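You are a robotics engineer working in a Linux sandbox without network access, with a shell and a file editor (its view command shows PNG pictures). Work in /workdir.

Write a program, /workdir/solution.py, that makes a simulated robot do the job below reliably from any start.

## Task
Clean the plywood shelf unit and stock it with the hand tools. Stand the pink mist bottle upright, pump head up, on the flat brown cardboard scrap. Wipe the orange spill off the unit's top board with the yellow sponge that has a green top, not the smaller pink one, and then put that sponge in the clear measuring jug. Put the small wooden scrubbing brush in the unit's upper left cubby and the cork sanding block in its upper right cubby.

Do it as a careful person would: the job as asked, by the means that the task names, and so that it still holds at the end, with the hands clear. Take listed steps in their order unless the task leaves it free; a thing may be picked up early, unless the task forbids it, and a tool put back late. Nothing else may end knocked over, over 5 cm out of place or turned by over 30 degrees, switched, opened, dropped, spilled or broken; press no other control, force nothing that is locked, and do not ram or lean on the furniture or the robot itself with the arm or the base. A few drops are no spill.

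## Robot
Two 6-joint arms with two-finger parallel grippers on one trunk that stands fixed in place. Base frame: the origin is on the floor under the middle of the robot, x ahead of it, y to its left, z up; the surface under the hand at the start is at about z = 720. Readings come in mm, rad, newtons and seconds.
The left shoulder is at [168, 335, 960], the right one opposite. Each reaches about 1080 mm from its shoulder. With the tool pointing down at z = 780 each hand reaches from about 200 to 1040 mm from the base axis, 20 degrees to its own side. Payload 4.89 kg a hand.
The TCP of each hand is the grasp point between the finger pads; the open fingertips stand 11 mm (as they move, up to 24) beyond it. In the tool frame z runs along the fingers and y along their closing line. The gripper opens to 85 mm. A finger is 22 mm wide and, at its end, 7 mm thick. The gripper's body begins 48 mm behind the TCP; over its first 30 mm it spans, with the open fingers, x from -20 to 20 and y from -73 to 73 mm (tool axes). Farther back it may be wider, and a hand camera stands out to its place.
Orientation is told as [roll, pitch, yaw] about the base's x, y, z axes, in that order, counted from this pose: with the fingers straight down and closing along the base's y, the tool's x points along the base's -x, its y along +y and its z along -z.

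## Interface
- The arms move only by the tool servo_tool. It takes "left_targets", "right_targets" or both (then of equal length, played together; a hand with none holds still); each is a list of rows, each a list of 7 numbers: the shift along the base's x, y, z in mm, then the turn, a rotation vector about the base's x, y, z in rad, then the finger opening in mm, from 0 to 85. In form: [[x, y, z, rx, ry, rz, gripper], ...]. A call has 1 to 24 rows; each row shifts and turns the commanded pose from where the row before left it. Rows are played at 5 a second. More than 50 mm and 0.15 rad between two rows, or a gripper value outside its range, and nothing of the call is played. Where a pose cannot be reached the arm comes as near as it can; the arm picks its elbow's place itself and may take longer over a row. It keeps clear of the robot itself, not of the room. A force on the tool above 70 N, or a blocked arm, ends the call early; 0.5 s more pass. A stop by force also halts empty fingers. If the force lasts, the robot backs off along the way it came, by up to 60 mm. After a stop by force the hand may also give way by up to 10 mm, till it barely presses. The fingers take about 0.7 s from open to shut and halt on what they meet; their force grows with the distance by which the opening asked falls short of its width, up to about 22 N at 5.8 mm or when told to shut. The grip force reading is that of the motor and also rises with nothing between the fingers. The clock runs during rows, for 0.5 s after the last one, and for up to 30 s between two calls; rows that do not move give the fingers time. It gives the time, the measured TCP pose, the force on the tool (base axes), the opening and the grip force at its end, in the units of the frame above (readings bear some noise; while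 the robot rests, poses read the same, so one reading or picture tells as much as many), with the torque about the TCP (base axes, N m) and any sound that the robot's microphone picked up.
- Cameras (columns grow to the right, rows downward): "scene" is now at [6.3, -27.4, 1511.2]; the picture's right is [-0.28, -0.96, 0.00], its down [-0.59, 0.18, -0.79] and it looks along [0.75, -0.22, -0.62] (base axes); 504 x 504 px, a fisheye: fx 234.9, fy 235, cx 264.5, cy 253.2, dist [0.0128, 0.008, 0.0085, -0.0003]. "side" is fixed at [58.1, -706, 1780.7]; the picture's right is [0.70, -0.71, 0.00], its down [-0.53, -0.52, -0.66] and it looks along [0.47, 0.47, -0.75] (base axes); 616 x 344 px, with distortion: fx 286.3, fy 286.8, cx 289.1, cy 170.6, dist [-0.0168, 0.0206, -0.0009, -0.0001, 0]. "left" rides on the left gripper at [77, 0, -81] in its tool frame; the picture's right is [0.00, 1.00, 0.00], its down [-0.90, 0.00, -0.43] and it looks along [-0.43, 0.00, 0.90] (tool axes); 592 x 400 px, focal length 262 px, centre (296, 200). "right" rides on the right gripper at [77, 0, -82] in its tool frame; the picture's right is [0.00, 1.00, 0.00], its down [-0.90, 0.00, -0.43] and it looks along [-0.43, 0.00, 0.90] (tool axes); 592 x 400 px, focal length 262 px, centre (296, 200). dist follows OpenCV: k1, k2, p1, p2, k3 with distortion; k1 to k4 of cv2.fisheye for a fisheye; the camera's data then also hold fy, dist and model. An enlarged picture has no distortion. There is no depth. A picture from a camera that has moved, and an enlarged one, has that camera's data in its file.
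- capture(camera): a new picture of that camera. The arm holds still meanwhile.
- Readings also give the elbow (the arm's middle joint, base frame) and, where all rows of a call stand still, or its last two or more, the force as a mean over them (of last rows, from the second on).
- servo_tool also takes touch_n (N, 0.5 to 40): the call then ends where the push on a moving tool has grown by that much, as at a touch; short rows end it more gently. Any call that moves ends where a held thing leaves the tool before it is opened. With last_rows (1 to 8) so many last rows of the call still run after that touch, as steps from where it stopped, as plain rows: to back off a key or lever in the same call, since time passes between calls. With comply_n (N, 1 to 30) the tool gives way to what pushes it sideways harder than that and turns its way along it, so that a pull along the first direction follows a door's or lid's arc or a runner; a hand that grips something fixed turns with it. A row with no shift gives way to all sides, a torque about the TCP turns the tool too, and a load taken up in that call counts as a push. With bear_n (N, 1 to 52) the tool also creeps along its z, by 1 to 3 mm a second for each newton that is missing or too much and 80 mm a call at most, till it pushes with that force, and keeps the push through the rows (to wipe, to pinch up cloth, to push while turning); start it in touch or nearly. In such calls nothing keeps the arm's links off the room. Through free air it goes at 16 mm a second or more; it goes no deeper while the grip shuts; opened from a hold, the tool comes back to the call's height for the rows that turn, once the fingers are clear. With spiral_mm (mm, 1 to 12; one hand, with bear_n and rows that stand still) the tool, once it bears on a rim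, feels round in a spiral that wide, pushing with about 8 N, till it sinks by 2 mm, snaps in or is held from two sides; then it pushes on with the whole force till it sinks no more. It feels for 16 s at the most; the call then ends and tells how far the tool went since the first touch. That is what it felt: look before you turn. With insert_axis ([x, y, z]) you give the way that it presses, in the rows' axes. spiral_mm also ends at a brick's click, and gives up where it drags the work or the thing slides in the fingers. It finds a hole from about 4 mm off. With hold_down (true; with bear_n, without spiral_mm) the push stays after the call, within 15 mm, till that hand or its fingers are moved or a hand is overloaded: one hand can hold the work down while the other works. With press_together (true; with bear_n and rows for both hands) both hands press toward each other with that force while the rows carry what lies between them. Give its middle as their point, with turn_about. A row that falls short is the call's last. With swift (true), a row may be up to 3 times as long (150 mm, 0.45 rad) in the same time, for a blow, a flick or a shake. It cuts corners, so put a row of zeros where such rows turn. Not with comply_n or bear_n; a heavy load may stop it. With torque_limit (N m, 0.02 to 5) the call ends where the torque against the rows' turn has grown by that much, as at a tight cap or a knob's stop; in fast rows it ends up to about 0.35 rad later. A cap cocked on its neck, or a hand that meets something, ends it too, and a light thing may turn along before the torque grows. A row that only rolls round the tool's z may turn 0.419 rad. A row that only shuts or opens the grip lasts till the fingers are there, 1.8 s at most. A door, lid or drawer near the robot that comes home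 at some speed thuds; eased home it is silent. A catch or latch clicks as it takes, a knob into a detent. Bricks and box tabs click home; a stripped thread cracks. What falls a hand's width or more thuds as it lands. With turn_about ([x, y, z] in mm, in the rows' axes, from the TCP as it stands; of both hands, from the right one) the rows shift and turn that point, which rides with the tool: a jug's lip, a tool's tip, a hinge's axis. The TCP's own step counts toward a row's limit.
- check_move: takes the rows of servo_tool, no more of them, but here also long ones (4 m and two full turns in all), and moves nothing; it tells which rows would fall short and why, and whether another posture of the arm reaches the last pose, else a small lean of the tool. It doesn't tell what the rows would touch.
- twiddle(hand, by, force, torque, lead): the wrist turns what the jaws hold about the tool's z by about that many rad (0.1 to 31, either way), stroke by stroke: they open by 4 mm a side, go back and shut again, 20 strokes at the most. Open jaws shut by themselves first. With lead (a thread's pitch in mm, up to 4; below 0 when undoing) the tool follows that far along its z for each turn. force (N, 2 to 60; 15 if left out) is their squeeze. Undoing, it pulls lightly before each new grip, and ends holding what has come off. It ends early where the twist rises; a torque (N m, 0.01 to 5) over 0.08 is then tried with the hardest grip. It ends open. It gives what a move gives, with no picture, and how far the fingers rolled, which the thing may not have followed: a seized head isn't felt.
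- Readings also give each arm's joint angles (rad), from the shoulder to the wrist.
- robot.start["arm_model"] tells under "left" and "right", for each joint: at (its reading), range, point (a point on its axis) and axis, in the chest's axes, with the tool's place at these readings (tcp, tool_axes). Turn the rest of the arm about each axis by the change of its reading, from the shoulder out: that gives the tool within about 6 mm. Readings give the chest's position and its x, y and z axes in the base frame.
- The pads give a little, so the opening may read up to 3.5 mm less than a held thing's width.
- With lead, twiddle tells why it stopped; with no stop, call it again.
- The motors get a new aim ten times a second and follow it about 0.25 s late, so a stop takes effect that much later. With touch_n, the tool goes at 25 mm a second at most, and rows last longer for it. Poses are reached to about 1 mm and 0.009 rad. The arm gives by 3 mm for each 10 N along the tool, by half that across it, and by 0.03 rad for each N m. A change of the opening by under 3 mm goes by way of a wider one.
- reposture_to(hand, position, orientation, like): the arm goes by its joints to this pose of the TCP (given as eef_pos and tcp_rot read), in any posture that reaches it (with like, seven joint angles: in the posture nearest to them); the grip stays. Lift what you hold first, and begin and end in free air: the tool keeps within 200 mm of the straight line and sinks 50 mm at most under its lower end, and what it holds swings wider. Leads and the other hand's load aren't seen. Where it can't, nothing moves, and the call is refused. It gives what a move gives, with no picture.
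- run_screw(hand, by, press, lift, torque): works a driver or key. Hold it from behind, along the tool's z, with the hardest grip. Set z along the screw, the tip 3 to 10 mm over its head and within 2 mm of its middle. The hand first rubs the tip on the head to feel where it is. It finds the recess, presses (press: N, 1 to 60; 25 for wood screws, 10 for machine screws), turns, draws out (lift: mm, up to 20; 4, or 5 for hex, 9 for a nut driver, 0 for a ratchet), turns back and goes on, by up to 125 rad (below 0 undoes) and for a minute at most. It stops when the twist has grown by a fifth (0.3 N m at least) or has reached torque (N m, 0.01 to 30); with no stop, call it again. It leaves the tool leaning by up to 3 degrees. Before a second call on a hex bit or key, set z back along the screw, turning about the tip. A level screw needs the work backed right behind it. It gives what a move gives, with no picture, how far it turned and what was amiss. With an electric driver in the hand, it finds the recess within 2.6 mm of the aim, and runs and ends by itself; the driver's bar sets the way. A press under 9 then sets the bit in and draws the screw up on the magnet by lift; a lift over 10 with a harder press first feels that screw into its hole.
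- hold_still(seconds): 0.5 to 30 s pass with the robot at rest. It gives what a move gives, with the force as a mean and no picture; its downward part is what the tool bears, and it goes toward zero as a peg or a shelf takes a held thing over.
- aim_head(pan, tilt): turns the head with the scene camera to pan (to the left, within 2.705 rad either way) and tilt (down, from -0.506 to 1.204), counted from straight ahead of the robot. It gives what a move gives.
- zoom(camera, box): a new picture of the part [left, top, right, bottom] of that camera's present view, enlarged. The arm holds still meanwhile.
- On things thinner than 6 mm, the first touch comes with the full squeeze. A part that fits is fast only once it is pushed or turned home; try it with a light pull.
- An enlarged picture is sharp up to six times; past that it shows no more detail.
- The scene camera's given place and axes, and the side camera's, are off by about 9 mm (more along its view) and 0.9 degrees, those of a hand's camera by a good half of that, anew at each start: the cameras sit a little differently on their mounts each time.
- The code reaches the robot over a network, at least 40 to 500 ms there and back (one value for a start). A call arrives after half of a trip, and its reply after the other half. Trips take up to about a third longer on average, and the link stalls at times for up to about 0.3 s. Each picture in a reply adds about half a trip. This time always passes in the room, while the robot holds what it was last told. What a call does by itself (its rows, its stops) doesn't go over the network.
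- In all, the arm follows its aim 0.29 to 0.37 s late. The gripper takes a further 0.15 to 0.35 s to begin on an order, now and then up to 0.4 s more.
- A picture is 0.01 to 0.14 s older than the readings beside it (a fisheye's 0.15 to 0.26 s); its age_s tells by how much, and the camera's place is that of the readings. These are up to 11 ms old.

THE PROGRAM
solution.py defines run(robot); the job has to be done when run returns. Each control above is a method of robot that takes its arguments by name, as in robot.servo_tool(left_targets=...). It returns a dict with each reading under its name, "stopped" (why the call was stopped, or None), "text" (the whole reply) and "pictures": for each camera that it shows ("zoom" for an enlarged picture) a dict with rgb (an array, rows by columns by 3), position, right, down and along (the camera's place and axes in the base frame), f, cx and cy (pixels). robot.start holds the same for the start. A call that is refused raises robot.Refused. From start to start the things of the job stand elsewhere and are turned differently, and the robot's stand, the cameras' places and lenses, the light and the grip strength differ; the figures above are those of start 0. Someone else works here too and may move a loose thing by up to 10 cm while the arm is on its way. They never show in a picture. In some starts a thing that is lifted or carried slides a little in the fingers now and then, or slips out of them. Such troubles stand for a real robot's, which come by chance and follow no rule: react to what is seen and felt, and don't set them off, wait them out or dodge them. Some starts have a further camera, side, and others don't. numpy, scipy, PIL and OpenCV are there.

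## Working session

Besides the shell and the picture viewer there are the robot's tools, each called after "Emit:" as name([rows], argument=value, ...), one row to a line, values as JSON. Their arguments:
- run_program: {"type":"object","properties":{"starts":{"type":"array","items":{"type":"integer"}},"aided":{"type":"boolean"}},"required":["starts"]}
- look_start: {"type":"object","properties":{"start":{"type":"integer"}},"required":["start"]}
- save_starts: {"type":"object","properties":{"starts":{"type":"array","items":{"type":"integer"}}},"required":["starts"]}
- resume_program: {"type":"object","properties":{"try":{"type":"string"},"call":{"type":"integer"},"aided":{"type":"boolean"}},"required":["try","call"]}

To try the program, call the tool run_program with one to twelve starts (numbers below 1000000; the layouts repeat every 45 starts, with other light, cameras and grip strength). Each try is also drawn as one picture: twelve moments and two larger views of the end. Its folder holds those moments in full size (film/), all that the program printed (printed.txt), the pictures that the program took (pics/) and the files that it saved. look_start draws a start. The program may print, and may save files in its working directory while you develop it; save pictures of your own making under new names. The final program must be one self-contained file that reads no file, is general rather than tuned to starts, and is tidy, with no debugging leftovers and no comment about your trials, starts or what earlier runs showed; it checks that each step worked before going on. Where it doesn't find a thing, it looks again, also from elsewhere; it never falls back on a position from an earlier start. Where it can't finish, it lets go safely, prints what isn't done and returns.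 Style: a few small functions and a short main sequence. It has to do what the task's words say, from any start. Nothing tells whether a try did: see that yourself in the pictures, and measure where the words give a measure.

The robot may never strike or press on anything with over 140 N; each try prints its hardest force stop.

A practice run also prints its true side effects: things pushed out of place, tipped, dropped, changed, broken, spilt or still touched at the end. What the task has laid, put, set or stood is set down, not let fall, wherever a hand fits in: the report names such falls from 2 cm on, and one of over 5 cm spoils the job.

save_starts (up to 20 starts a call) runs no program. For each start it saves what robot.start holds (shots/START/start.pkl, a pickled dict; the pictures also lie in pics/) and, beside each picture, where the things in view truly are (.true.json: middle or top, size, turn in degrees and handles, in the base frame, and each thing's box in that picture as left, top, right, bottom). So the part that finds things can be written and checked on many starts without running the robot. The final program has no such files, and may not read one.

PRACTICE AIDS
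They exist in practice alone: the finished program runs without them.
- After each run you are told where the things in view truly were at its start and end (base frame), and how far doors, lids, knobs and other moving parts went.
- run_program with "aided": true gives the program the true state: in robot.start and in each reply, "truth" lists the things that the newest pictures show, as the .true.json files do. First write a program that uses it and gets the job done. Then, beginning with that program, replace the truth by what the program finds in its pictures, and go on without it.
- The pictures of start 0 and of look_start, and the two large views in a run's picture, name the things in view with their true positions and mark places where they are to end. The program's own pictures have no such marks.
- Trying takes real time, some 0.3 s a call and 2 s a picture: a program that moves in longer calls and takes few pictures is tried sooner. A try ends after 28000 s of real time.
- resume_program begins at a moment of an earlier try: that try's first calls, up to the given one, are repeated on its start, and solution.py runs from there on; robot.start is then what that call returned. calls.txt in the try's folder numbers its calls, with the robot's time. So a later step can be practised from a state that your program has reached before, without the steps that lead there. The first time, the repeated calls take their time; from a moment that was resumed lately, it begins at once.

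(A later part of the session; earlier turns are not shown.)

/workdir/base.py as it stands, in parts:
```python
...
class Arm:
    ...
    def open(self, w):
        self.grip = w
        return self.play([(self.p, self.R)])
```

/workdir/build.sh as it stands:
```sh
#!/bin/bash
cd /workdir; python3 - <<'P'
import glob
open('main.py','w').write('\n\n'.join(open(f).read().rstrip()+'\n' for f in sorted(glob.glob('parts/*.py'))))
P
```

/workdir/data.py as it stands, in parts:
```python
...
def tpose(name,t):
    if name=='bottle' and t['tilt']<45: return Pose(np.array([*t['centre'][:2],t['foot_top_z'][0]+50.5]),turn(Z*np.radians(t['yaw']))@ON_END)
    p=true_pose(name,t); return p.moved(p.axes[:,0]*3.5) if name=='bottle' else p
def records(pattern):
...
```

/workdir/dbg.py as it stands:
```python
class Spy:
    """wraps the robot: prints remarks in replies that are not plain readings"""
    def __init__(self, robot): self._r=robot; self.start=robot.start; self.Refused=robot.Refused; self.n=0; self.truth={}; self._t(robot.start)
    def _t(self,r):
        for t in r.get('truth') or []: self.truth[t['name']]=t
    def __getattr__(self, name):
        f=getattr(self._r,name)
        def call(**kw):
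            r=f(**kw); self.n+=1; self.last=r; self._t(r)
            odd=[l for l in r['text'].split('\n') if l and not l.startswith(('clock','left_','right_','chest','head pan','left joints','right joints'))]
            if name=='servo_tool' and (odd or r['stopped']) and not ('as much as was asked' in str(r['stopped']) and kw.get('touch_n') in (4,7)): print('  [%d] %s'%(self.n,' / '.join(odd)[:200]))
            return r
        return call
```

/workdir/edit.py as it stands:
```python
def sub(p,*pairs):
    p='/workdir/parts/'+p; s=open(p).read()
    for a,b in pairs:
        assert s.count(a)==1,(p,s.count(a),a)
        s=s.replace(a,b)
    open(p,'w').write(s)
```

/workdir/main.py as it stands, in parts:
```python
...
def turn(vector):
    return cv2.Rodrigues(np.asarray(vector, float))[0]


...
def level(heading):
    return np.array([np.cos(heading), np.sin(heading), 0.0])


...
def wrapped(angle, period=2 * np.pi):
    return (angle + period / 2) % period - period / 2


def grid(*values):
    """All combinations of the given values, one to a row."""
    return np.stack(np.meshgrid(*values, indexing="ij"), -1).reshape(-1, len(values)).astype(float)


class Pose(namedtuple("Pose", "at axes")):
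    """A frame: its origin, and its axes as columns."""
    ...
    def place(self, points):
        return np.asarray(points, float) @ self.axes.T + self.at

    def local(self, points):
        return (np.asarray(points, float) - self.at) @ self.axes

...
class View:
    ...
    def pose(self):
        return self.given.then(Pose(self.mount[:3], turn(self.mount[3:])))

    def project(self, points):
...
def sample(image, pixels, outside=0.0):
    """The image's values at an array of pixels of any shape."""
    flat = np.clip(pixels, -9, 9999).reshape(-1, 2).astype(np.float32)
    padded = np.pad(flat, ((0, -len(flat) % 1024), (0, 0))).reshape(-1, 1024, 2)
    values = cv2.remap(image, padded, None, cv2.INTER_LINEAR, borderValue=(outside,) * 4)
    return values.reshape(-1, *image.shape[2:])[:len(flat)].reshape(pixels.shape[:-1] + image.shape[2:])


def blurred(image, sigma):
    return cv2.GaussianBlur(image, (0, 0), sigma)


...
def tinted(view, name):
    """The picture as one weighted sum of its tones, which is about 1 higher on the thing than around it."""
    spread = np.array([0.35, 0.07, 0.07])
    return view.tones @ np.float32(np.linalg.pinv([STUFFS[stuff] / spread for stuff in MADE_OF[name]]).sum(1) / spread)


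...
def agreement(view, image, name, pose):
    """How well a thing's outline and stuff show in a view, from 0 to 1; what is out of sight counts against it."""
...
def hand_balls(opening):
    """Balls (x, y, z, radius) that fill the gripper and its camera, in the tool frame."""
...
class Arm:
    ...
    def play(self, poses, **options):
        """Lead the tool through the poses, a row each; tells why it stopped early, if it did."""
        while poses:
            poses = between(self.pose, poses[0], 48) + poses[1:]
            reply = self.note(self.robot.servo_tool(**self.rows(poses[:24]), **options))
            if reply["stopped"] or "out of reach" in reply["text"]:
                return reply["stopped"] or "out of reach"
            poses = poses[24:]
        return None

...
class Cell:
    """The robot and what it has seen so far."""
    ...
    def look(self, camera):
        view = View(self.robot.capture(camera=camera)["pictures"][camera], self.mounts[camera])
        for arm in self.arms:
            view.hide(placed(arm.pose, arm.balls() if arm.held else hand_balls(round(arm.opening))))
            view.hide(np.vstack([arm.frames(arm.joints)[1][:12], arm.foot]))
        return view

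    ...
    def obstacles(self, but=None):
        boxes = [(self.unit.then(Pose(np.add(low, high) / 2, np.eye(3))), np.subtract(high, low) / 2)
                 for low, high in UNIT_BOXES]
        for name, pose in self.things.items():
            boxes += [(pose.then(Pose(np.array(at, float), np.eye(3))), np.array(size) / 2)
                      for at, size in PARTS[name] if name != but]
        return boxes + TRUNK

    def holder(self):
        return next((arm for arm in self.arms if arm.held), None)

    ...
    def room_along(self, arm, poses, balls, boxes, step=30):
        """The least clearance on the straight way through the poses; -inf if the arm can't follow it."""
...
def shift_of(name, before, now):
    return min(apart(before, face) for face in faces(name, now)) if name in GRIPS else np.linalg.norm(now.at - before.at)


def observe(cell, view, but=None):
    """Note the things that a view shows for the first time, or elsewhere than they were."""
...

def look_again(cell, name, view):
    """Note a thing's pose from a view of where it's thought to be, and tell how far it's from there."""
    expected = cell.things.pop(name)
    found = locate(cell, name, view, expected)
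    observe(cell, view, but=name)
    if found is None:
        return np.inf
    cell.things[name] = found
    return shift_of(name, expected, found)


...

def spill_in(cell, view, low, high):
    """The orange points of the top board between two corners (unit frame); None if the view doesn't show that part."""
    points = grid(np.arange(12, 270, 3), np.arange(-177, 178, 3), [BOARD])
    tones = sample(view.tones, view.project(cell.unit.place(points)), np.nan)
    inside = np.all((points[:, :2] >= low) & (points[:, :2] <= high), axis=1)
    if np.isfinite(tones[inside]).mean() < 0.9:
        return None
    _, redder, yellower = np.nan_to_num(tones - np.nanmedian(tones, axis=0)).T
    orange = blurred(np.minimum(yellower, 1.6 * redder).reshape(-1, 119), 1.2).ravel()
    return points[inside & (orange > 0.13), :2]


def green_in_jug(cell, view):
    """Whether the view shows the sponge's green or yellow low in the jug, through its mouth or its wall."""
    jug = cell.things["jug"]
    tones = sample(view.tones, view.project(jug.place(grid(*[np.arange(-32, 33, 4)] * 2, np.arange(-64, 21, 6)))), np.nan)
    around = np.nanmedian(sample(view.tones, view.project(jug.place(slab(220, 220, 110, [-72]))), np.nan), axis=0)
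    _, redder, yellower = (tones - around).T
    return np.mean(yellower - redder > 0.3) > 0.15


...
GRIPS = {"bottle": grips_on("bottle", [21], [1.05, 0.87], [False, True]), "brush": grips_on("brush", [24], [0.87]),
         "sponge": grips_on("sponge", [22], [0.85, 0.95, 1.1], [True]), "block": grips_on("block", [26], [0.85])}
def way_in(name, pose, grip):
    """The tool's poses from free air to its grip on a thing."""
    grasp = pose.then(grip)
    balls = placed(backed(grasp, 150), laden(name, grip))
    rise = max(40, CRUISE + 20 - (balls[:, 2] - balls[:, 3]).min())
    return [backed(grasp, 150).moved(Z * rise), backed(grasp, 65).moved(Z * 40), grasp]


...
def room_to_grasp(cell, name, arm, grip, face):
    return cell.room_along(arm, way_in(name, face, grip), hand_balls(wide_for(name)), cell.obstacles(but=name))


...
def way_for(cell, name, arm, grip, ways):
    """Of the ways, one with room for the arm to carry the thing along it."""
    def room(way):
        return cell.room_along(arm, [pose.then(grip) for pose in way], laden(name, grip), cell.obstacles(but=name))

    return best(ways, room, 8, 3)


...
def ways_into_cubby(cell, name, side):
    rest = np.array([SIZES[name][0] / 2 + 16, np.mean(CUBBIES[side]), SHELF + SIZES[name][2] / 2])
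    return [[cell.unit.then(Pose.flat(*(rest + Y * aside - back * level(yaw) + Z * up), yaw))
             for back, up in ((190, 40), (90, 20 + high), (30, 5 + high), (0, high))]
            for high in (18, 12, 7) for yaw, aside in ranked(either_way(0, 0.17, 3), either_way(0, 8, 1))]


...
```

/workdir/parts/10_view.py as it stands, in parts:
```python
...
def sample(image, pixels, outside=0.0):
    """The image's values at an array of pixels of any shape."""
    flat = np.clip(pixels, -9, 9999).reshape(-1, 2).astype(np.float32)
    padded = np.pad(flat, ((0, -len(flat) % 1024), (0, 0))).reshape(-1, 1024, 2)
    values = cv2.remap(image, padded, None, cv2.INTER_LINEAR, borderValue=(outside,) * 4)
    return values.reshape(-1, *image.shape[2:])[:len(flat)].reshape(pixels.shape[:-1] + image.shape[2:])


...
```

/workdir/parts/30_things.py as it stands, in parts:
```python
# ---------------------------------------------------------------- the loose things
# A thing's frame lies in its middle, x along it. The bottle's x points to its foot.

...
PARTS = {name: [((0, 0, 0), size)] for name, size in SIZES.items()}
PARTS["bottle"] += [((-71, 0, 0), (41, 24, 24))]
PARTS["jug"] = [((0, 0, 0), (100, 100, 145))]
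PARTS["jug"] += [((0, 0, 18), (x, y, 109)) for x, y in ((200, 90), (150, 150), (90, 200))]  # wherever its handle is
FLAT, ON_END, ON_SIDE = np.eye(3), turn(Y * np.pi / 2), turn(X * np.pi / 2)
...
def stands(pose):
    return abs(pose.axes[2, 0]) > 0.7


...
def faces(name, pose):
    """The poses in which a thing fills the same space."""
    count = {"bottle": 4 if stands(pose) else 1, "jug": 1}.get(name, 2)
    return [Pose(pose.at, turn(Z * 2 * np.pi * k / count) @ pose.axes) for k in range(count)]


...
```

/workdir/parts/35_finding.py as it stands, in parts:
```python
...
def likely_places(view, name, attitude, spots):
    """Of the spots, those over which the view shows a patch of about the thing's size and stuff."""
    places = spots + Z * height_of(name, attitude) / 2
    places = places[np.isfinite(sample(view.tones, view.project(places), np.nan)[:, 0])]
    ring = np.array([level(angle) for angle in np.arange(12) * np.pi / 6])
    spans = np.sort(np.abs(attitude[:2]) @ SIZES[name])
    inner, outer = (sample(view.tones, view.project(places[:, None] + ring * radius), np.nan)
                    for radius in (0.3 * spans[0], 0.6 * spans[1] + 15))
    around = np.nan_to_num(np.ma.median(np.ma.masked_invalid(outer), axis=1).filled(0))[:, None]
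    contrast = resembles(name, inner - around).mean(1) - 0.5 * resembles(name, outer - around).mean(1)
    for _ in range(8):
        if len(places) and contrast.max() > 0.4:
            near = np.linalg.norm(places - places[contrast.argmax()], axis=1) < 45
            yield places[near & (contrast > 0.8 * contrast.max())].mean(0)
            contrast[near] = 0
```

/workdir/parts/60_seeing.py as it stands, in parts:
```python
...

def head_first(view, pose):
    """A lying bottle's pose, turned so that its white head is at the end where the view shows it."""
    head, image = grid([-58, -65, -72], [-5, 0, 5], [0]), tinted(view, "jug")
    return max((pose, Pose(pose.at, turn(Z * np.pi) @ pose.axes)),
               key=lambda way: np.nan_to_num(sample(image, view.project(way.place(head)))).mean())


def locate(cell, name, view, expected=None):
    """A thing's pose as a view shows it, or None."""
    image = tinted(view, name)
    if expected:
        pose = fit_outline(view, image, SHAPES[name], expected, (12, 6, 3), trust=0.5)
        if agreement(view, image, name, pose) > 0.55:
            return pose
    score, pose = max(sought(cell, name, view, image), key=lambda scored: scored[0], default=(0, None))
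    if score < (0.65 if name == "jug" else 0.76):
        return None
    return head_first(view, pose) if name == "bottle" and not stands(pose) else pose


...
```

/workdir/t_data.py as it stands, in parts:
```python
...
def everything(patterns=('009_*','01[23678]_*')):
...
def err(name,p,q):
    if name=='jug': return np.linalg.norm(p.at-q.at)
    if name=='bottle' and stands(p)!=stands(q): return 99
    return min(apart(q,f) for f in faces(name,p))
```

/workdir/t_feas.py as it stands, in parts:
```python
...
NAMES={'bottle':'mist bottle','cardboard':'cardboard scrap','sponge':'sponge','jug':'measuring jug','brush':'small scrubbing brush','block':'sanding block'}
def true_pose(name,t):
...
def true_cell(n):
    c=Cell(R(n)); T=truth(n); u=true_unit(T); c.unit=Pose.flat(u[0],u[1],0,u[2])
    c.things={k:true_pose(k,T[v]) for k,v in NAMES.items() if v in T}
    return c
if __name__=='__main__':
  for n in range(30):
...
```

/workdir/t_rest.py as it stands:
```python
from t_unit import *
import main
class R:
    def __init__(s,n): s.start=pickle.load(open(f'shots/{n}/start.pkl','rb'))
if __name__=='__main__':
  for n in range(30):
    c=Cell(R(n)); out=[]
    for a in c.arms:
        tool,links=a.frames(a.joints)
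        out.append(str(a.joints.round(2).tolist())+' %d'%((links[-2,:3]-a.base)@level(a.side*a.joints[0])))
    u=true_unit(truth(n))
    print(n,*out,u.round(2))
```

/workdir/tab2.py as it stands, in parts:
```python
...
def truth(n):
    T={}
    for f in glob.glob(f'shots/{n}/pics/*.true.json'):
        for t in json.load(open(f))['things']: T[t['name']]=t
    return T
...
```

```bash
cd /workdir && python - <<'E'
from edit import sub
sub('30_things.py',("The bottle's x points to its foot.","The bottle's x points to its foot, the jug's to its handle."),
 ('''PARTS["jug"] = [((0, 0, 0), (100, 100, 145))]
PARTS["jug"] += [((0, 0, 18), (x, y, 109)) for x, y in ((200, 90), (150, 150), (90, 200))]  # wherever its handle is''',
 '''PARTS["jug"] = [((14, 0, 0), (173, 30, 145)), ((0, 0, 0), (120, 85, 145)), ((0, 0, 0), (85, 120, 145))]'''))
s=open('parts/60_seeing.py').read(); a=s.index('def head_first'); b=s.index('def locate')
s=s[:a]+'''def pointed(view, name, pose):
    """The pose turned so that the jug's handle, or a lying bottle's white head, is where the view shows it."""
    image, per_mm = np.nan_to_num(tinted(view, "jug")), view.picture["f"] / np.linalg.norm(pose.at - view.pose.at)
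    if name == "jug":
        image = np.clip(blurred(image, 2.2 * per_mm) - blurred(image, 7.7 * per_mm), -0.1, 0.2)
        part, count = [(72, 0, 48), (82, 0, 48), (92, 0, 42), (95, 0, 25), (95, 0, 5), (95, 0, -15)], 72
    else:
        part, count = grid([-58, -65, -72], [-5, 0, 5], [0]), 2 if name == "bottle" and not stands(pose) else 1
    poses = [Pose(pose.at, turn(Z * 2 * np.pi * k / count) @ pose.axes) for k in range(count)]
    return max(poses, key=lambda pose: sample(image, view.project(pose.place(part))).mean())


'''+s[b:]
open('parts/60_seeing.py','w').write(s)
sub('60_seeing.py',('''    if score < (0.65 if name == "jug" else 0.76):
        return None
    return head_first(view, pose) if name == "bottle" and not stands(pose) else pose
''','''    return pointed(view, name, pose) if score > (0.65 if name == "jug" else 0.76) else None
'''))
E
./build.sh; cat > /tmp/a.py <<'E'
import sys; sys.path.insert(0,'/workdir')
from t_feas import *
for n in (0,7,11,12,15,18,22,24,28,29):
    c=true_cell(n); del c.things['sponge']; c.things['bottle']=Pose(c.things['cardboard'].at+Z*52,ON_END); out=[]
    for a in c.arms:
        g=GRIPS['brush'][0]
        w=bool(way_for(c,'brush',a,g,ways_into_cubby(c,'brush','left')))
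        r=[room_to_grasp(c,'brush',a,g,f) for f in faces('brush',c.things['brush'])]
        r2=[c.room_along(a,way_in('brush',f,g)[2:],hand_balls(54),c.obstacles(but='brush')) for f in faces('brush',c.things['brush'])]
        out.append((a.name[0],w,np.round(r).tolist(),np.round(r2).tolist()))
    print(n,*out,round(np.degrees(c.things['brush'].heading-c.unit.heading)),c.things['brush'].at.round())
E
python -W ignore /tmp/a.py
```

```text
0 ('l', True, [-10.0, 6.0], [12.0, 6.0]) ('r', True, [-inf, 1.0], [12.0, 1.0]) -161 [483.  81. 737.]
7 ('l', True, [-32.0, -32.0], [-inf, 12.0]) ('r', False, [-inf, -inf], [-inf, -inf]) -1 [375. 629. 737.]
11 ('l', True, [-inf, -4.0], [-inf, -24.0]) ('r', False, [-109.0, -4.0], [-71.0, -24.0]) -33 [378. 275. 737.]
12 ('l', True, [-inf, -5.0], [12.0, -29.0]) ('r', True, [7.0, -11.0], [12.0, -29.0]) 128 [577. 122. 737.]
15 ('l', True, [-inf, -3.0], [-70.0, -23.0]) ('r', False, [-97.0, -inf], [-52.0, -inf]) -58 [480. 397. 737.]
18 ('l', True, [-8.0, 3.0], [-19.0, 4.0]) ('r', True, [-inf, 3.0], [-inf, 4.0]) -111 [614.  64. 737.]
22 ('l', True, [-4.0, -17.0], [-22.0, -inf]) ('r', False, [-4.0, -inf], [-22.0, -inf]) 99 [298. 279. 737.]
24 ('l', True, [-inf, -inf], [-inf, -inf]) ('r', True, [-96.0, -14.0], [-71.0, -14.0]) -35 [350. 155. 737.]
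28 ('l', True, [-9.0, -4.0], [-20.0, -24.0]) ('r', False, [-inf, -7.0], [-inf, -24.0]) -138 [418. 458. 737.]
29 ('l', True, [-inf, -inf], [-24.0, -inf]) ('r', False, [-45.0, -inf], [-24.0, -inf]) -16 [572. 223. 737.]
```

```bash
cd /workdir && cat > exp_run.py <<'E'
"""runs main.run unchanged; logs what it sees against the truth (if aided)"""
import sys, time, traceback, pickle; sys.path.insert(0,'/workdir')
import main
from main import *
from t_feas import true_pose, NAMES
LOG=[]; rec=[]; G={}
def log(*a): LOG.append('%3d %3.0fs '%(G['r'].n,G['r'].clock)+' '.join(map(str,a)))
class Spy:
    def __init__(s,robot): s._r=robot; s.start=robot.start; s.Refused=robot.Refused; s.n=0; s.clock=0; s.truth={}; s.now={}
    def __getattr__(s,name):
        f=getattr(s._r,name)
        def call(**kw):
            r=f(**kw); s.n+=1; s.clock=r.get('clock',s.clock)
            if r.get('truth') is not None:
                s.now={t['name']:t for t in r['truth']}
                for k,n in NAMES.items():
                    h=G['c'].holder()
                    if n in s.now and n in s.truth and G.get('last')!=k and np.linalg.norm(np.subtract(s.now[n]['centre'],s.truth[n]['centre']))>3: log('   TRUTH',k,s.truth[n]['centre'],'->',s.now[n]['centre'],s.now[n].get('tilt'))
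                s.truth.update(s.now)
            odd=[l for l in r['text'].split('\n') if l and not l.startswith(('clock','left_','right_','chest','head pan','left joints','right joints'))]
            if name=='servo_tool' and (odd or r['stopped']): log('   ',' / '.join(odd)[:160], kw.get('touch_n',''))
            return r
        return call
def wrap(name,fmt):
    f=getattr(main,name)
    def g(*a,**k):
        r=f(*a,**k); t=fmt(r,*a,**k)
        if t: log(name,t)
        return r
    setattr(main,name,g)
def off(name,p):
    t=G['r'].truth.get(NAMES[name])
    if p is None or t is None: return 'none' if p is None else 'u%s'%G['c'].unit.local(p.at).round().astype(int).tolist()
    c=np.array(t['centre']) if name!='jug' else true_pose(name,t).at
    if name=='bottle' and t['tilt']<45: c=np.array([*c[:2],t['foot_top_z'][0]+50.5])
    d=(p.at-c).round().astype(int).tolist(); q=true_pose(name,t)
    return 'err%s %ddeg tilt%s'%(d,np.degrees(wrapped(p.heading-q.heading,2*np.pi if name in('jug','bottle') else np.pi)) if not stands(p) else 0,t.get('tilt',''))
def run(robot):
    robot=G['r']=Spy(robot)
    init=Cell.__init__; look=Cell.look
    def i2(c,r): G['c']=c; init(c,r)
    def l2(c,cam):
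        v=look(c,cam); h=c.holder()
        if c.unit is not None and cam!='scene':
            rec.append(dict(pic=v.picture,cam=cam,truth=dict(robot.now),alltruth=dict(robot.truth),asked=[],held=h and (h.held[0],tuple(h.held[1]),tuple(h.pose)),
                arms=[(a.joints,tuple(a.pose),a.opening) for a in c.arms],n=robot.n,things={k:tuple(p) for k,p in c.things.items()}))
        return v
    Cell.__init__=i2; Cell.look=l2
    def loc(r,c,name,view,expected=None):
        rec[-1]['asked'].append((name,expected and tuple(expected)))
        if sys._getframe(2).f_code.co_name=='look_again' or r is not None and (expected is None or shift_of(name,expected,r)>15):
            return '#%d %s %s%s %s'%(len(rec)-1,name,'new' if expected is None else 'shift%.0f'%shift_of(name,expected,r) if r else '', ' s%.2f'%agreement(view,tinted(view,name),name,r or expected),off(name,r))
    wrap('locate',loc)
    wrap('spill_in',lambda r,*a:'#%d %s'%(len(rec)-1,None if r is None else (len(r),r.min(0).tolist(),r.max(0).tolist()) if len(r) else 'clean'))
    wrap('green_in_jug',lambda r,*a:'#%d %s'%(len(rec)-1,r))
    def gr(r,c,name,arm,grip,face):
        if r: G['last']=name
        return '%s %s lean%.0f%s -> %s %.0fmm %.0fN'%(name,arm.name,np.degrees(np.arccos(-grip.axes[2,2])),'o' if grip.axes[2,0]>0 else '',r,arm.opening,arm.squeeze)
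    wrap('grasp',gr)
    td=main.touch_down
    def t2(arm,force):
        z=arm.pose.at[2]; td(arm,force); log('touch_down after %.0fmm %.0fmm'%(z-arm.pose.at[2],arm.opening))
    main.touch_down=t2
    wrap('achieve',lambda r,c,act,d:'%s %s'%(getattr(act,'__name__',None) or act.keywords['name'],r))
    main.print=lambda *a:(log('PRINT',*a),print(robot.n,*a))
    try: main.run(robot)
    except Exception: print(traceback.format_exc()[-900:])
    open('log.txt','w').write('\n'.join(LOG)+'\n')
    pickle.dump(dict(rec=rec,mounts=G['c'].mounts,unit=tuple(G['c'].unit)),open('rec.pkl','wb'))
E
sed -i "s/; return p.moved(p.axes\[:,0\]\*3.5) if name=='bottle' else p/; return p/" data.py; grep -n "true_pose" data.py; cp exp_run.py solution.py
```

```text
4:    p=true_pose(name,t); return p
```

Emit:
run_program(starts=[45,56], aided=true)

```text
start 45: the program ran to its end; ended at 91 s after 46 calls; force stops 0; side effects: sponge was laid on the spill, not wiped over it; picture: runs/019_start45/film.png
truly, at the start (base frame, mm): mist bottle middle [919.0, 131.0, 966.0], turned -91.0 degrees; cardboard scrap middle [494.0, 247.0, 722.0], turned -51.0 degrees; sponge middle [436.0, -184.0, 736.0]; measuring jug middle [431.0, -570.0, 792.0], turned 27.0 degrees; small scrubbing brush middle [483.0, 81.0, 737.0], turned -161.0 degrees; upper left cubby top [990.0, 87.0, 949.0], turned -90.0 degrees; sanding block middle [509.0, -55.0, 735.0], turned -103.0 degrees; upper right cubby top [990.0, -116.0, 949.0], turned -90.0 degrees
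truly, at the end (base frame, mm): mist bottle middle [919.0, 131.0, 966.0], turned -91.0 degrees; cardboard scrap middle [494.0, 247.0, 722.0], turned -51.0 degrees; sponge middle [436.0, -184.0, 736.0]; measuring jug middle [431.0, -570.0, 792.0], turned 27.0 degrees; small scrubbing brush middle [483.0, 81.0, 737.0], turned -161.0 degrees; upper left cubby top [990.0, 87.0, 949.0], turned -90.0 degrees; sanding block middle [509.0, -55.0, 735.0], turned -103.0 degrees; upper right cubby top [990.0, -116.0, 949.0], turned -90.0 degrees; mist button middle [837.0, 133.0, 966.0], slid to -0.0 (shut 0.0, open 5.0); pump head middle [905.0, 131.0, 966.0], turned -91.0 degrees; thin top board middle [989.0, -12.0, 1114.0], turned -90.0 degrees; plywood shelf unit middle [992.0, -12.0, 951.0], turned -90.0 degrees; plywood drawer middle [971.0, 113.0, 777.0], slid to 0.0 (shut 0.0, open 190.0); striped rag middle [917.0, -77.0, 755.0], its own corners [[843.0, -34.0, 731.0], [909.0, -175.0, 739.0], [917.0, -74.0, 739.0], [870.0, 11.0, 739.0]], 27% lying open
truly, parts that move: mist button slides from 0 (shut) to 5 (open) mm: -0 at the start, -0 to -0 on the way, -0 at the end; plywood drawer slides from 0 (shut) to 190 (open) mm: 0 at the start, 0 to 0 on the way, 0 at the end
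781, in sought
    for at, heading in product(likely_places(view, name, attitude, spots), np.arange(4) * np.pi / 4):
                       ~~~~~~~^^^^^^^^^^^^^^^^^^^^^^^^^^^^^^^^^^^^^^^^^^^^^^^^^^^^^^^^^^^^^^^^^^^^^^
  File "/workdir/main.py", line 378, in likely_places
    inner, outer = (sample(view.tones, view.project(places[:, None] + ring * radius), np.nan)
    ^^^^^^^^^^^^
  File "/workdir/main.py", line 378, in <genexpr>
    inner, outer = (sample(view.tones, view.project(places[:, None] + ring * radius), np.nan)
                    ~~~~~~^^^^^^^^^^^^^^^^^^^^^^^^^^^^^^^^^^^^^^^^^^^^^^^^^^^^^^^^^^^^^^^^^^^
  File "/workdir/main.py", line 125, in sample
    values = cv2.remap(image, padded, None, cv2.INTER_LINEAR, borderValue=(outside,) * 4)
cv2.error: OpenCV(4.12.0) /io/opencv/modules/imgproc/src/imgwarp.cpp:1703: error: (-215:Assertion failed) !_map1.empty() in function 'remap'

start 56: the program ran to its end; ended at 88 s after 46 calls; force stops 0; side effects: sponge was laid on the spill, not wiped over it; picture: runs/019_start56/film.png
truly, at the start (base frame, mm): mist bottle middle [969.0, 331.0, 966.0], turned -91.0 degrees; cardboard scrap middle [535.0, 584.0, 722.0], turned -158.0 degrees; sponge middle [444.0, -216.0, 736.0]; measuring jug middle [432.0, -360.0, 792.0], turned 16.0 degrees; small scrubbing brush middle [378.0, 275.0, 737.0], turned -33.0 degrees; upper left cubby top [1040.0, 287.0, 949.0], turned -90.0 degrees; sanding block middle [480.0, 159.0, 735.0], turned 39.0 degrees; upper right cubby top [1040.0, 84.0, 949.0], turned -90.0 degrees
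truly, at the end (base frame, mm): mist bottle middle [969.0, 331.0, 966.0], turned -91.0 degrees; cardboard scrap middle [535.0, 584.0, 722.0], turned -158.0 degrees; sponge middle [444.0, -216.0, 736.0]; measuring jug middle [432.0, -360.0, 792.0], turned 16.0 degrees; small scrubbing brush middle [378.0, 275.0, 737.0], turned -33.0 degrees; upper left cubby top [1040.0, 287.0, 949.0], turned -90.0 degrees; sanding block middle [480.0, 159.0, 735.0], turned 39.0 degrees; upper right cubby top [1040.0, 84.0, 949.0], turned -90.0 degrees; mist button middle [887.0, 333.0, 966.0], slid to -0.0 (shut 0.0, open 5.0); pump head middle [955.0, 331.0, 966.0], turned -91.0 degrees; thin top board middle [1039.0, 188.0, 1114.0], turned -90.0 degrees; plywood shelf unit middle [1042.0, 188.0, 951.0], turned -90.0 degrees; plywood drawer middle [1021.0, 313.0, 777.0], slid to 0.0 (shut 0.0, open 190.0); striped rag middle [967.0, 123.0, 755.0], its own corners [[893.0, 166.0, 731.0], [959.0, 25.0, 739.0], [967.0, 126.0, 739.0], [920.0, 211.0, 739.0]], 27% lying open
truly, parts that move: mist button slides from 0 (shut) to 5 (open) mm: -0 at the start, -0 to -0 on the way, -0 at the end; plywood drawer slides from 0 (shut) to 190 (open) mm: 0 at the start, 0 to 0 on the way, 0 at the end
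781, in sought
    for at, heading in product(likely_places(view, name, attitude, spots), np.arange(4) * np.pi / 4):
                       ~~~~~~~^^^^^^^^^^^^^^^^^^^^^^^^^^^^^^^^^^^^^^^^^^^^^^^^^^^^^^^^^^^^^^^^^^^^^^
  File "/workdir/main.py", line 378, in likely_places
    inner, outer = (sample(view.tones, view.project(places[:, None] + ring * radius), np.nan)
    ^^^^^^^^^^^^
  File "/workdir/main.py", line 378, in <genexpr>
    inner, outer = (sample(view.tones, view.project(places[:, None] + ring * radius), np.nan)
                    ~~~~~~^^^^^^^^^^^^^^^^^^^^^^^^^^^^^^^^^^^^^^^^^^^^^^^^^^^^^^^^^^^^^^^^^^^
  File "/workdir/main.py", line 125, in sample
    values = cv2.remap(image, padded, None, cv2.INTER_LINEAR, borderValue=(outside,) * 4)
cv2.error: OpenCV(4.12.0) /io/opencv/modules/imgproc/src/imgwarp.cpp:1703: error: (-215:Assertion failed) !_map1.empty() in function 'remap'
```

```bash
cd /workdir && python - <<'E'
from edit import sub
sub('10_view.py',('(0, -len(flat) % 1024)','(0, 1024 - len(flat) % 1024)'))
sub('35_finding.py',('''    ring = np.array([level(angle)''','''    if not len(places):
        return
    ring = np.array([level(angle)'''),('if len(places) and contrast.max() > 0.4','if contrast.max() > 0.4'))
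E
./build.sh
cat runs/019_start45/log.txt; cat > /tmp/a.py <<'E'
import sys; sys.path.insert(0,'/workdir')
from t_data import *
E=everything(['017_start[157]','018_start5[37]']); t=time.time(); bad=0
for x in E[::2]:
    c=x['cell']; c.holder=lambda:None; c.things={}
    observe(c,x['view'])
    for k,p in c.things.items():
        q=x['poses'].get(k)
        if q is None or err(k,p,q)>12: print(x['id'],k,q and round(err(k,p,q)),c.unit.local(p.at).round(),'held',x['held'] and x['held'][0], 'att',np.abs(p.axes[2]).argmax(),'s%.2f'%agreement(x['view'],tinted(x['view'],k),k,p))
print(len(E)//2,time.time()-t)
E
OMP_NUM_THREADS=1 python -W ignore /tmp/a.py
```

```text
 30  57s locate #4 block new s1.00 err[-1, 0, 0] 0deg tilt0
 30  57s locate #4 brush new s1.00 err[-1, 0, 0] 0deg tilt0
 30  57s locate #4 sponge new s1.00 err[0, 0, 0] 0deg tilt
 30  57s locate #4 cardboard new s1.00 err[-1, 0, 0] 0deg tilt0
 35  66s locate #5 jug new s0.89 err[-1, 2, 0] -2deg tilt0
 41  79s locate #6 bottle new s0.82 err[0, 0, 0] 0deg tilt90
 46  90s locate #7 bottle shift1 s0.89 err[0, 0, 0] 0deg tilt90
017/1:21 bottle 13 [-275.  199.  770.] held None att 0 s0.97
017/5:31 sponge None [-457.  -58.  752.] held None att 1 s0.99
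43 44.34454107284546
```

Emit:
run_program(starts=[45,56], aided=true)

```text
start 45: the program ran to its end; ended at 2225 s after 919 calls; force stops 0; side effects: small brush tipped; picture: runs/020_start45/film.png
truly, at the start (base frame, mm): mist bottle middle [919.0, 131.0, 966.0], turned -91.0 degrees; cardboard scrap middle [494.0, 247.0, 722.0], turned -51.0 degrees; sponge middle [436.0, -184.0, 736.0]; measuring jug middle [431.0, -570.0, 792.0], turned 27.0 degrees; small scrubbing brush middle [483.0, 81.0, 737.0], turned -161.0 degrees; upper left cubby top [990.0, 87.0, 949.0], turned -90.0 degrees; sanding block middle [509.0, -55.0, 735.0], turned -103.0 degrees; upper right cubby top [990.0, -116.0, 949.0], turned -90.0 degrees
truly, at the end (base frame, mm): mist bottle middle [493.0, 248.0, 778.0], turned 69.0 degrees; cardboard scrap middle [494.0, 247.0, 722.0], turned -51.0 degrees; sponge middle [520.0, -15.0, 736.0]; measuring jug middle [431.0, -570.0, 792.0], turned 27.0 degrees; small scrubbing brush middle [916.0, 89.0, 967.0], turned 0.0 degrees; upper left cubby top [990.0, 87.0, 949.0], turned -90.0 degrees; sanding block middle [916.0, -115.0, 964.0], turned -179.0 degrees; upper right cubby top [990.0, -116.0, 949.0], turned -90.0 degrees
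truly, parts that move: mist button slides from 0 (shut) to 5 (open) mm: -0 at the start, -0 to -0 on the way, -0 at the end; plywood drawer slides from 0 (shut) to 190 (open) mm: 0 at the start, 0 to 0 on the way, 0 at the end; spray cleaner trigger turns from 0 (shut) to 20 (open) degrees: -0 at the start, -0 to -0 on the way, -0 at the end
149 Trouble: the jug wasn't seen to stay in one place
214 Trouble: the jug wasn't seen to stay in one place
279 Trouble: the jug wasn't seen to stay in one place
344 Trouble: the jug wasn't seen to stay in one place
392 Trouble: lifting the brush: stopped in row 14 (right hand): the held thing left the tool; the commanded pose is now the measured one
483 Trouble: the brush wasn't found
535 Trouble: the brush wasn't found
587 Trouble: the brush wasn't found
662 Trouble: the jug wasn't seen to stay in one place
727 Trouble: the jug wasn't seen to stay in one place
792 Trouble: the jug wasn't seen to stay in one place
857 Trouble: the jug wasn't seen to stay in one place
902 Trouble: no hand has room to take the brush
904 Trouble: no hand has room to take the brush
906 Trouble: no hand has room to take the brush
908 Trouble: no hand has room to take the brush
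919 Not done: the sponge is in the jug; the brush is in the left cubby

start 56: the program ran to its end; ended at 1839 s after 779 calls; force stops 0; side effects: none; picture: runs/020_start56/film.png
truly, at the start (base frame, mm): mist bottle middle [969.0, 331.0, 966.0], turned -91.0 degrees; cardboard scrap middle [535.0, 584.0, 722.0], turned -158.0 degrees; sponge middle [444.0, -216.0, 736.0]; measuring jug middle [432.0, -360.0, 792.0], turned 16.0 degrees; small scrubbing brush middle [378.0, 275.0, 737.0], turned -33.0 degrees; upper left cubby top [1040.0, 287.0, 949.0], turned -90.0 degrees; sanding block middle [480.0, 159.0, 735.0], turned 39.0 degrees; upper right cubby top [1040.0, 84.0, 949.0], turned -90.0 degrees
truly, at the end (base frame, mm): mist bottle middle [535.0, 584.0, 778.0], turned 109.0 degrees; cardboard scrap middle [535.0, 584.0, 722.0], turned -158.0 degrees; sponge middle [572.0, 185.0, 736.0]; measuring jug middle [432.0, -360.0, 792.0], turned 16.0 degrees; small scrubbing brush middle [963.0, 288.0, 966.0], turned 180.0 degrees; upper left cubby top [1040.0, 287.0, 949.0], turned -90.0 degrees; sanding block middle [969.0, 85.0, 964.0], turned 0.0 degrees; upper right cubby top [1040.0, 84.0, 949.0], turned -90.0 degrees
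truly, parts that move: mist button slides from 0 (shut) to 5 (open) mm: -0 at the start, -0 to -0 on the way, -0 at the end; plywood drawer slides from 0 (shut) to 190 (open) mm: 0 at the start, 0 to 0 on the way, 0 at the end; spray cleaner trigger turns from 0 (shut) to 20 (open) degrees: -0 at the start, -0 to -0 on the way, -0 at the end
163 Trouble: the jug wasn't found
264 Trouble: the jug wasn't found
333 Trouble: the jug wasn't found
403 Trouble: the jug wasn't found
535 Trouble: the jug wasn't found
605 Trouble: the jug wasn't found
675 Trouble: the jug wasn't found
745 Trouble: the jug wasn't found
779 Not done: the sponge is in the jug
```

```bash
cd /workdir; awk '$1<150 || ($1>345 && $1<484) || $1>857' runs/020_start45/log.txt | cut -c1-150 | sed 's/as much as was asked.*/.../' 
```

```text
 30  57s locate #4 block new s1.00 err[0, 0, 0] 0deg tilt0
 30  57s locate #4 brush new s1.00 err[0, 0, 0] 0deg tilt0
 30  57s locate #4 sponge new s1.00 err[1, 0, 0] 0deg tilt
 30  57s locate #4 cardboard new s1.00 err[0, 0, 0] 0deg tilt0
 35  67s locate #5 jug new s0.90 err[0, 2, 0] -1deg tilt0
 41  80s locate #6 bottle new s0.82 err[0, 0, 0] 0deg tilt90
 46  91s locate #7 bottle shift1 s0.89 err[0, 0, 0] 0deg tilt90
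 48  96s locate #8 bottle shift0 s0.68 err[0, 0, 0] 0deg tilt90
 50 104s grasp bottle left lean69 -> True 35mm 32N
 57 120s locate #9 bottle shift1 s0.91 err[0, 0, 1] 0deg tilt90
 62 130s locate #10 bottle shift1 s0.90 err[0, 0, 1] 0deg tilt90
 64 135s locate #11 bottle shift1 s0.82 err[1, -1, 1] 0deg tilt90
 66 143s grasp bottle left lean60 -> True 36mm 32N
 71 156s locate #12 cardboard shift0 s1.00 err[0, 1, 0] 0deg tilt0
 73 169s     stopped in row 14 (left hand): the force on the tool changed by ...
 73 169s touch_down after 19mm 36mm
 79 182s locate #13 bottle shift2 s0.92 err[3, 0, -4] 0deg tilt0
 79 182s achieve stand_bottle True
 85 195s spill_in #14 (221, [51.0, -21.0], [96.0, 30.0])
 90 208s locate #15 sponge shift3 s0.99 err[-1, 2, 0] 0deg tilt
 92 214s locate #16 sponge shift0 s0.98 err[-1, 2, 0] 0deg tilt
 94 224s    TRUTH sponge [436.0, -184.0, 736.0] -> [435.0, -181.0, 736.0] None
 94 224s grasp sponge right lean49o -> True 26mm 18N
101 249s     stopped in row 11 (right hand): the force on the tool changed by ...
101 249s touch_down after 8mm 25mm
110 280s spill_in #17 clean
110 280s achieve wipe_spill True
116 301s locate #18 jug  s0.00 none
123 318s locate #20 jug new s0.78 err[1, 0, 0] -2deg tilt0
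127 329s locate #21 jug  s0.00 none
134 346s locate #23 jug new s0.77 err[1, 0, 0] -3deg tilt0
138 356s locate #24 jug  s0.00 none
145 373s locate #26 jug new s0.80 err[1, 0, 0] -2deg tilt0
149 384s locate #27 jug  s0.00 none
149 384s PRINT Trouble: the jug wasn't seen to stay in one place
351 899s     stopped in row 10 (right hand): the force on the tool changed by ...
351 899s touch_down after 11mm 25mm
363 922s locate #71 jug new s0.89 err[-1, 2, 0] -3deg tilt0
363 922s achieve put_sponge_in_jug False
369 934s locate #72 brush shift1 s1.00 err[-1, 0, 0] 0deg tilt0
371 939s locate #73 brush shift0 s1.00 err[-1, 0, 0] 0deg tilt0
373 947s grasp brush left lean0 -> True 36mm 33N
378 965s     stopped in row 15 (left hand): the force on the tool changed by ...
378 965s touch_down after 18mm 36mm
387 986s locate #74 brush shift1 s1.00 err[1, 1, 0] 0deg tilt0
389 992s locate #75 brush shift0 s0.98 err[1, 1, 0] 0deg tilt0
391 1001s grasp brush right lean50 -> True 36mm 33N
392 1004s    TRUTH block [509.0, -55.0, 735.0] -> [507.0, -72.0, 735.0] 0
392 1004s     stopped in row 14 (right hand): the held thing left the tool; the commanded pose is now the measured one 
392 1004s PRINT Trouble: lifting the brush: stopped in row 14 (right hand): the held thing left the tool; the commanded pose is now the measured one
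402 1026s locate #76 brush new s0.81 err[0, 1, -1] 0deg tilt90
406 1034s locate #77 brush shift3 s0.68 err[-1, 2, -1] -1deg tilt90
408 1041s locate #78 brush  s0.46 none
410 1044s locate #79 brush shift1 s0.63 err[-1, 3, -1] -1deg tilt90
413 1058s grasp brush left lean50 -> True 34mm 32N
419 1083s     stopped in row 10 (left hand): the force on the tool changed by ...
419 1083s touch_down after 10mm 34mm
425 1096s locate #80 brush  s0.46 none
432 1114s locate #81 brush  s0.43 none
483 1212s PRINT Trouble: the brush wasn't found
864 2112s     stopped in row 8 (right hand): the force on the tool changed by ...
864 2112s touch_down after 7mm 24mm
876 2135s locate #171 jug new s0.88 err[0, 2, 0] -5deg tilt0
876 2135s achieve put_sponge_in_jug False
880 2144s locate #172 brush  s0.19 none
880 2144s grasp brush right lean50 -> False 54mm 0N
902 2189s locate #176 brush new s0.84 err[-45, -199, -1] 21deg tilt90
902 2189s PRINT Trouble: no hand has room to take the brush
904 2193s PRINT Trouble: no hand has room to take the brush
906 2197s PRINT Trouble: no hand has room to take the brush
908 2201s PRINT Trouble: no hand has room to take the brush
910 2205s achieve brush False
914 2213s locate #177 block shift0 s0.81 err[2, 1, 1] 0deg tilt0
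914 2213s achieve block True
919 2225s PRINT Not done: the sponge is in the jug; the brush is in the left cubby
```

```bash
cd /workdir; ls; wc -l parts/*.py
```

```text
__pycache__
base.py
build.sh
data.py
dbg.py
dev.py
edit.py
exp_full.py
exp_run.py
exp_sponge.py
exp_survey.py
exp_views.py
exp_wipe.py
fake.py
main.py
mont.py
parts
pics
runs
shots
solution.py
start0
t_board.py
t_cal.py
t_data.py
t_feas.py
t_find.py
t_loc.py
t_ortho.py
t_rest.py
t_self.py
t_unit.py
tab.py
tab2.py
   74 parts/00_head.py
   54 parts/10_view.py
  111 parts/20_unit.py
   56 parts/30_things.py
   85 parts/35_finding.py
  187 parts/40_arm.py
  173 parts/50_cell.py
  132 parts/60_seeing.py
  112 parts/70_plans.py
  154 parts/80_moves.py
  143 parts/90_job.py
 1281 total
```

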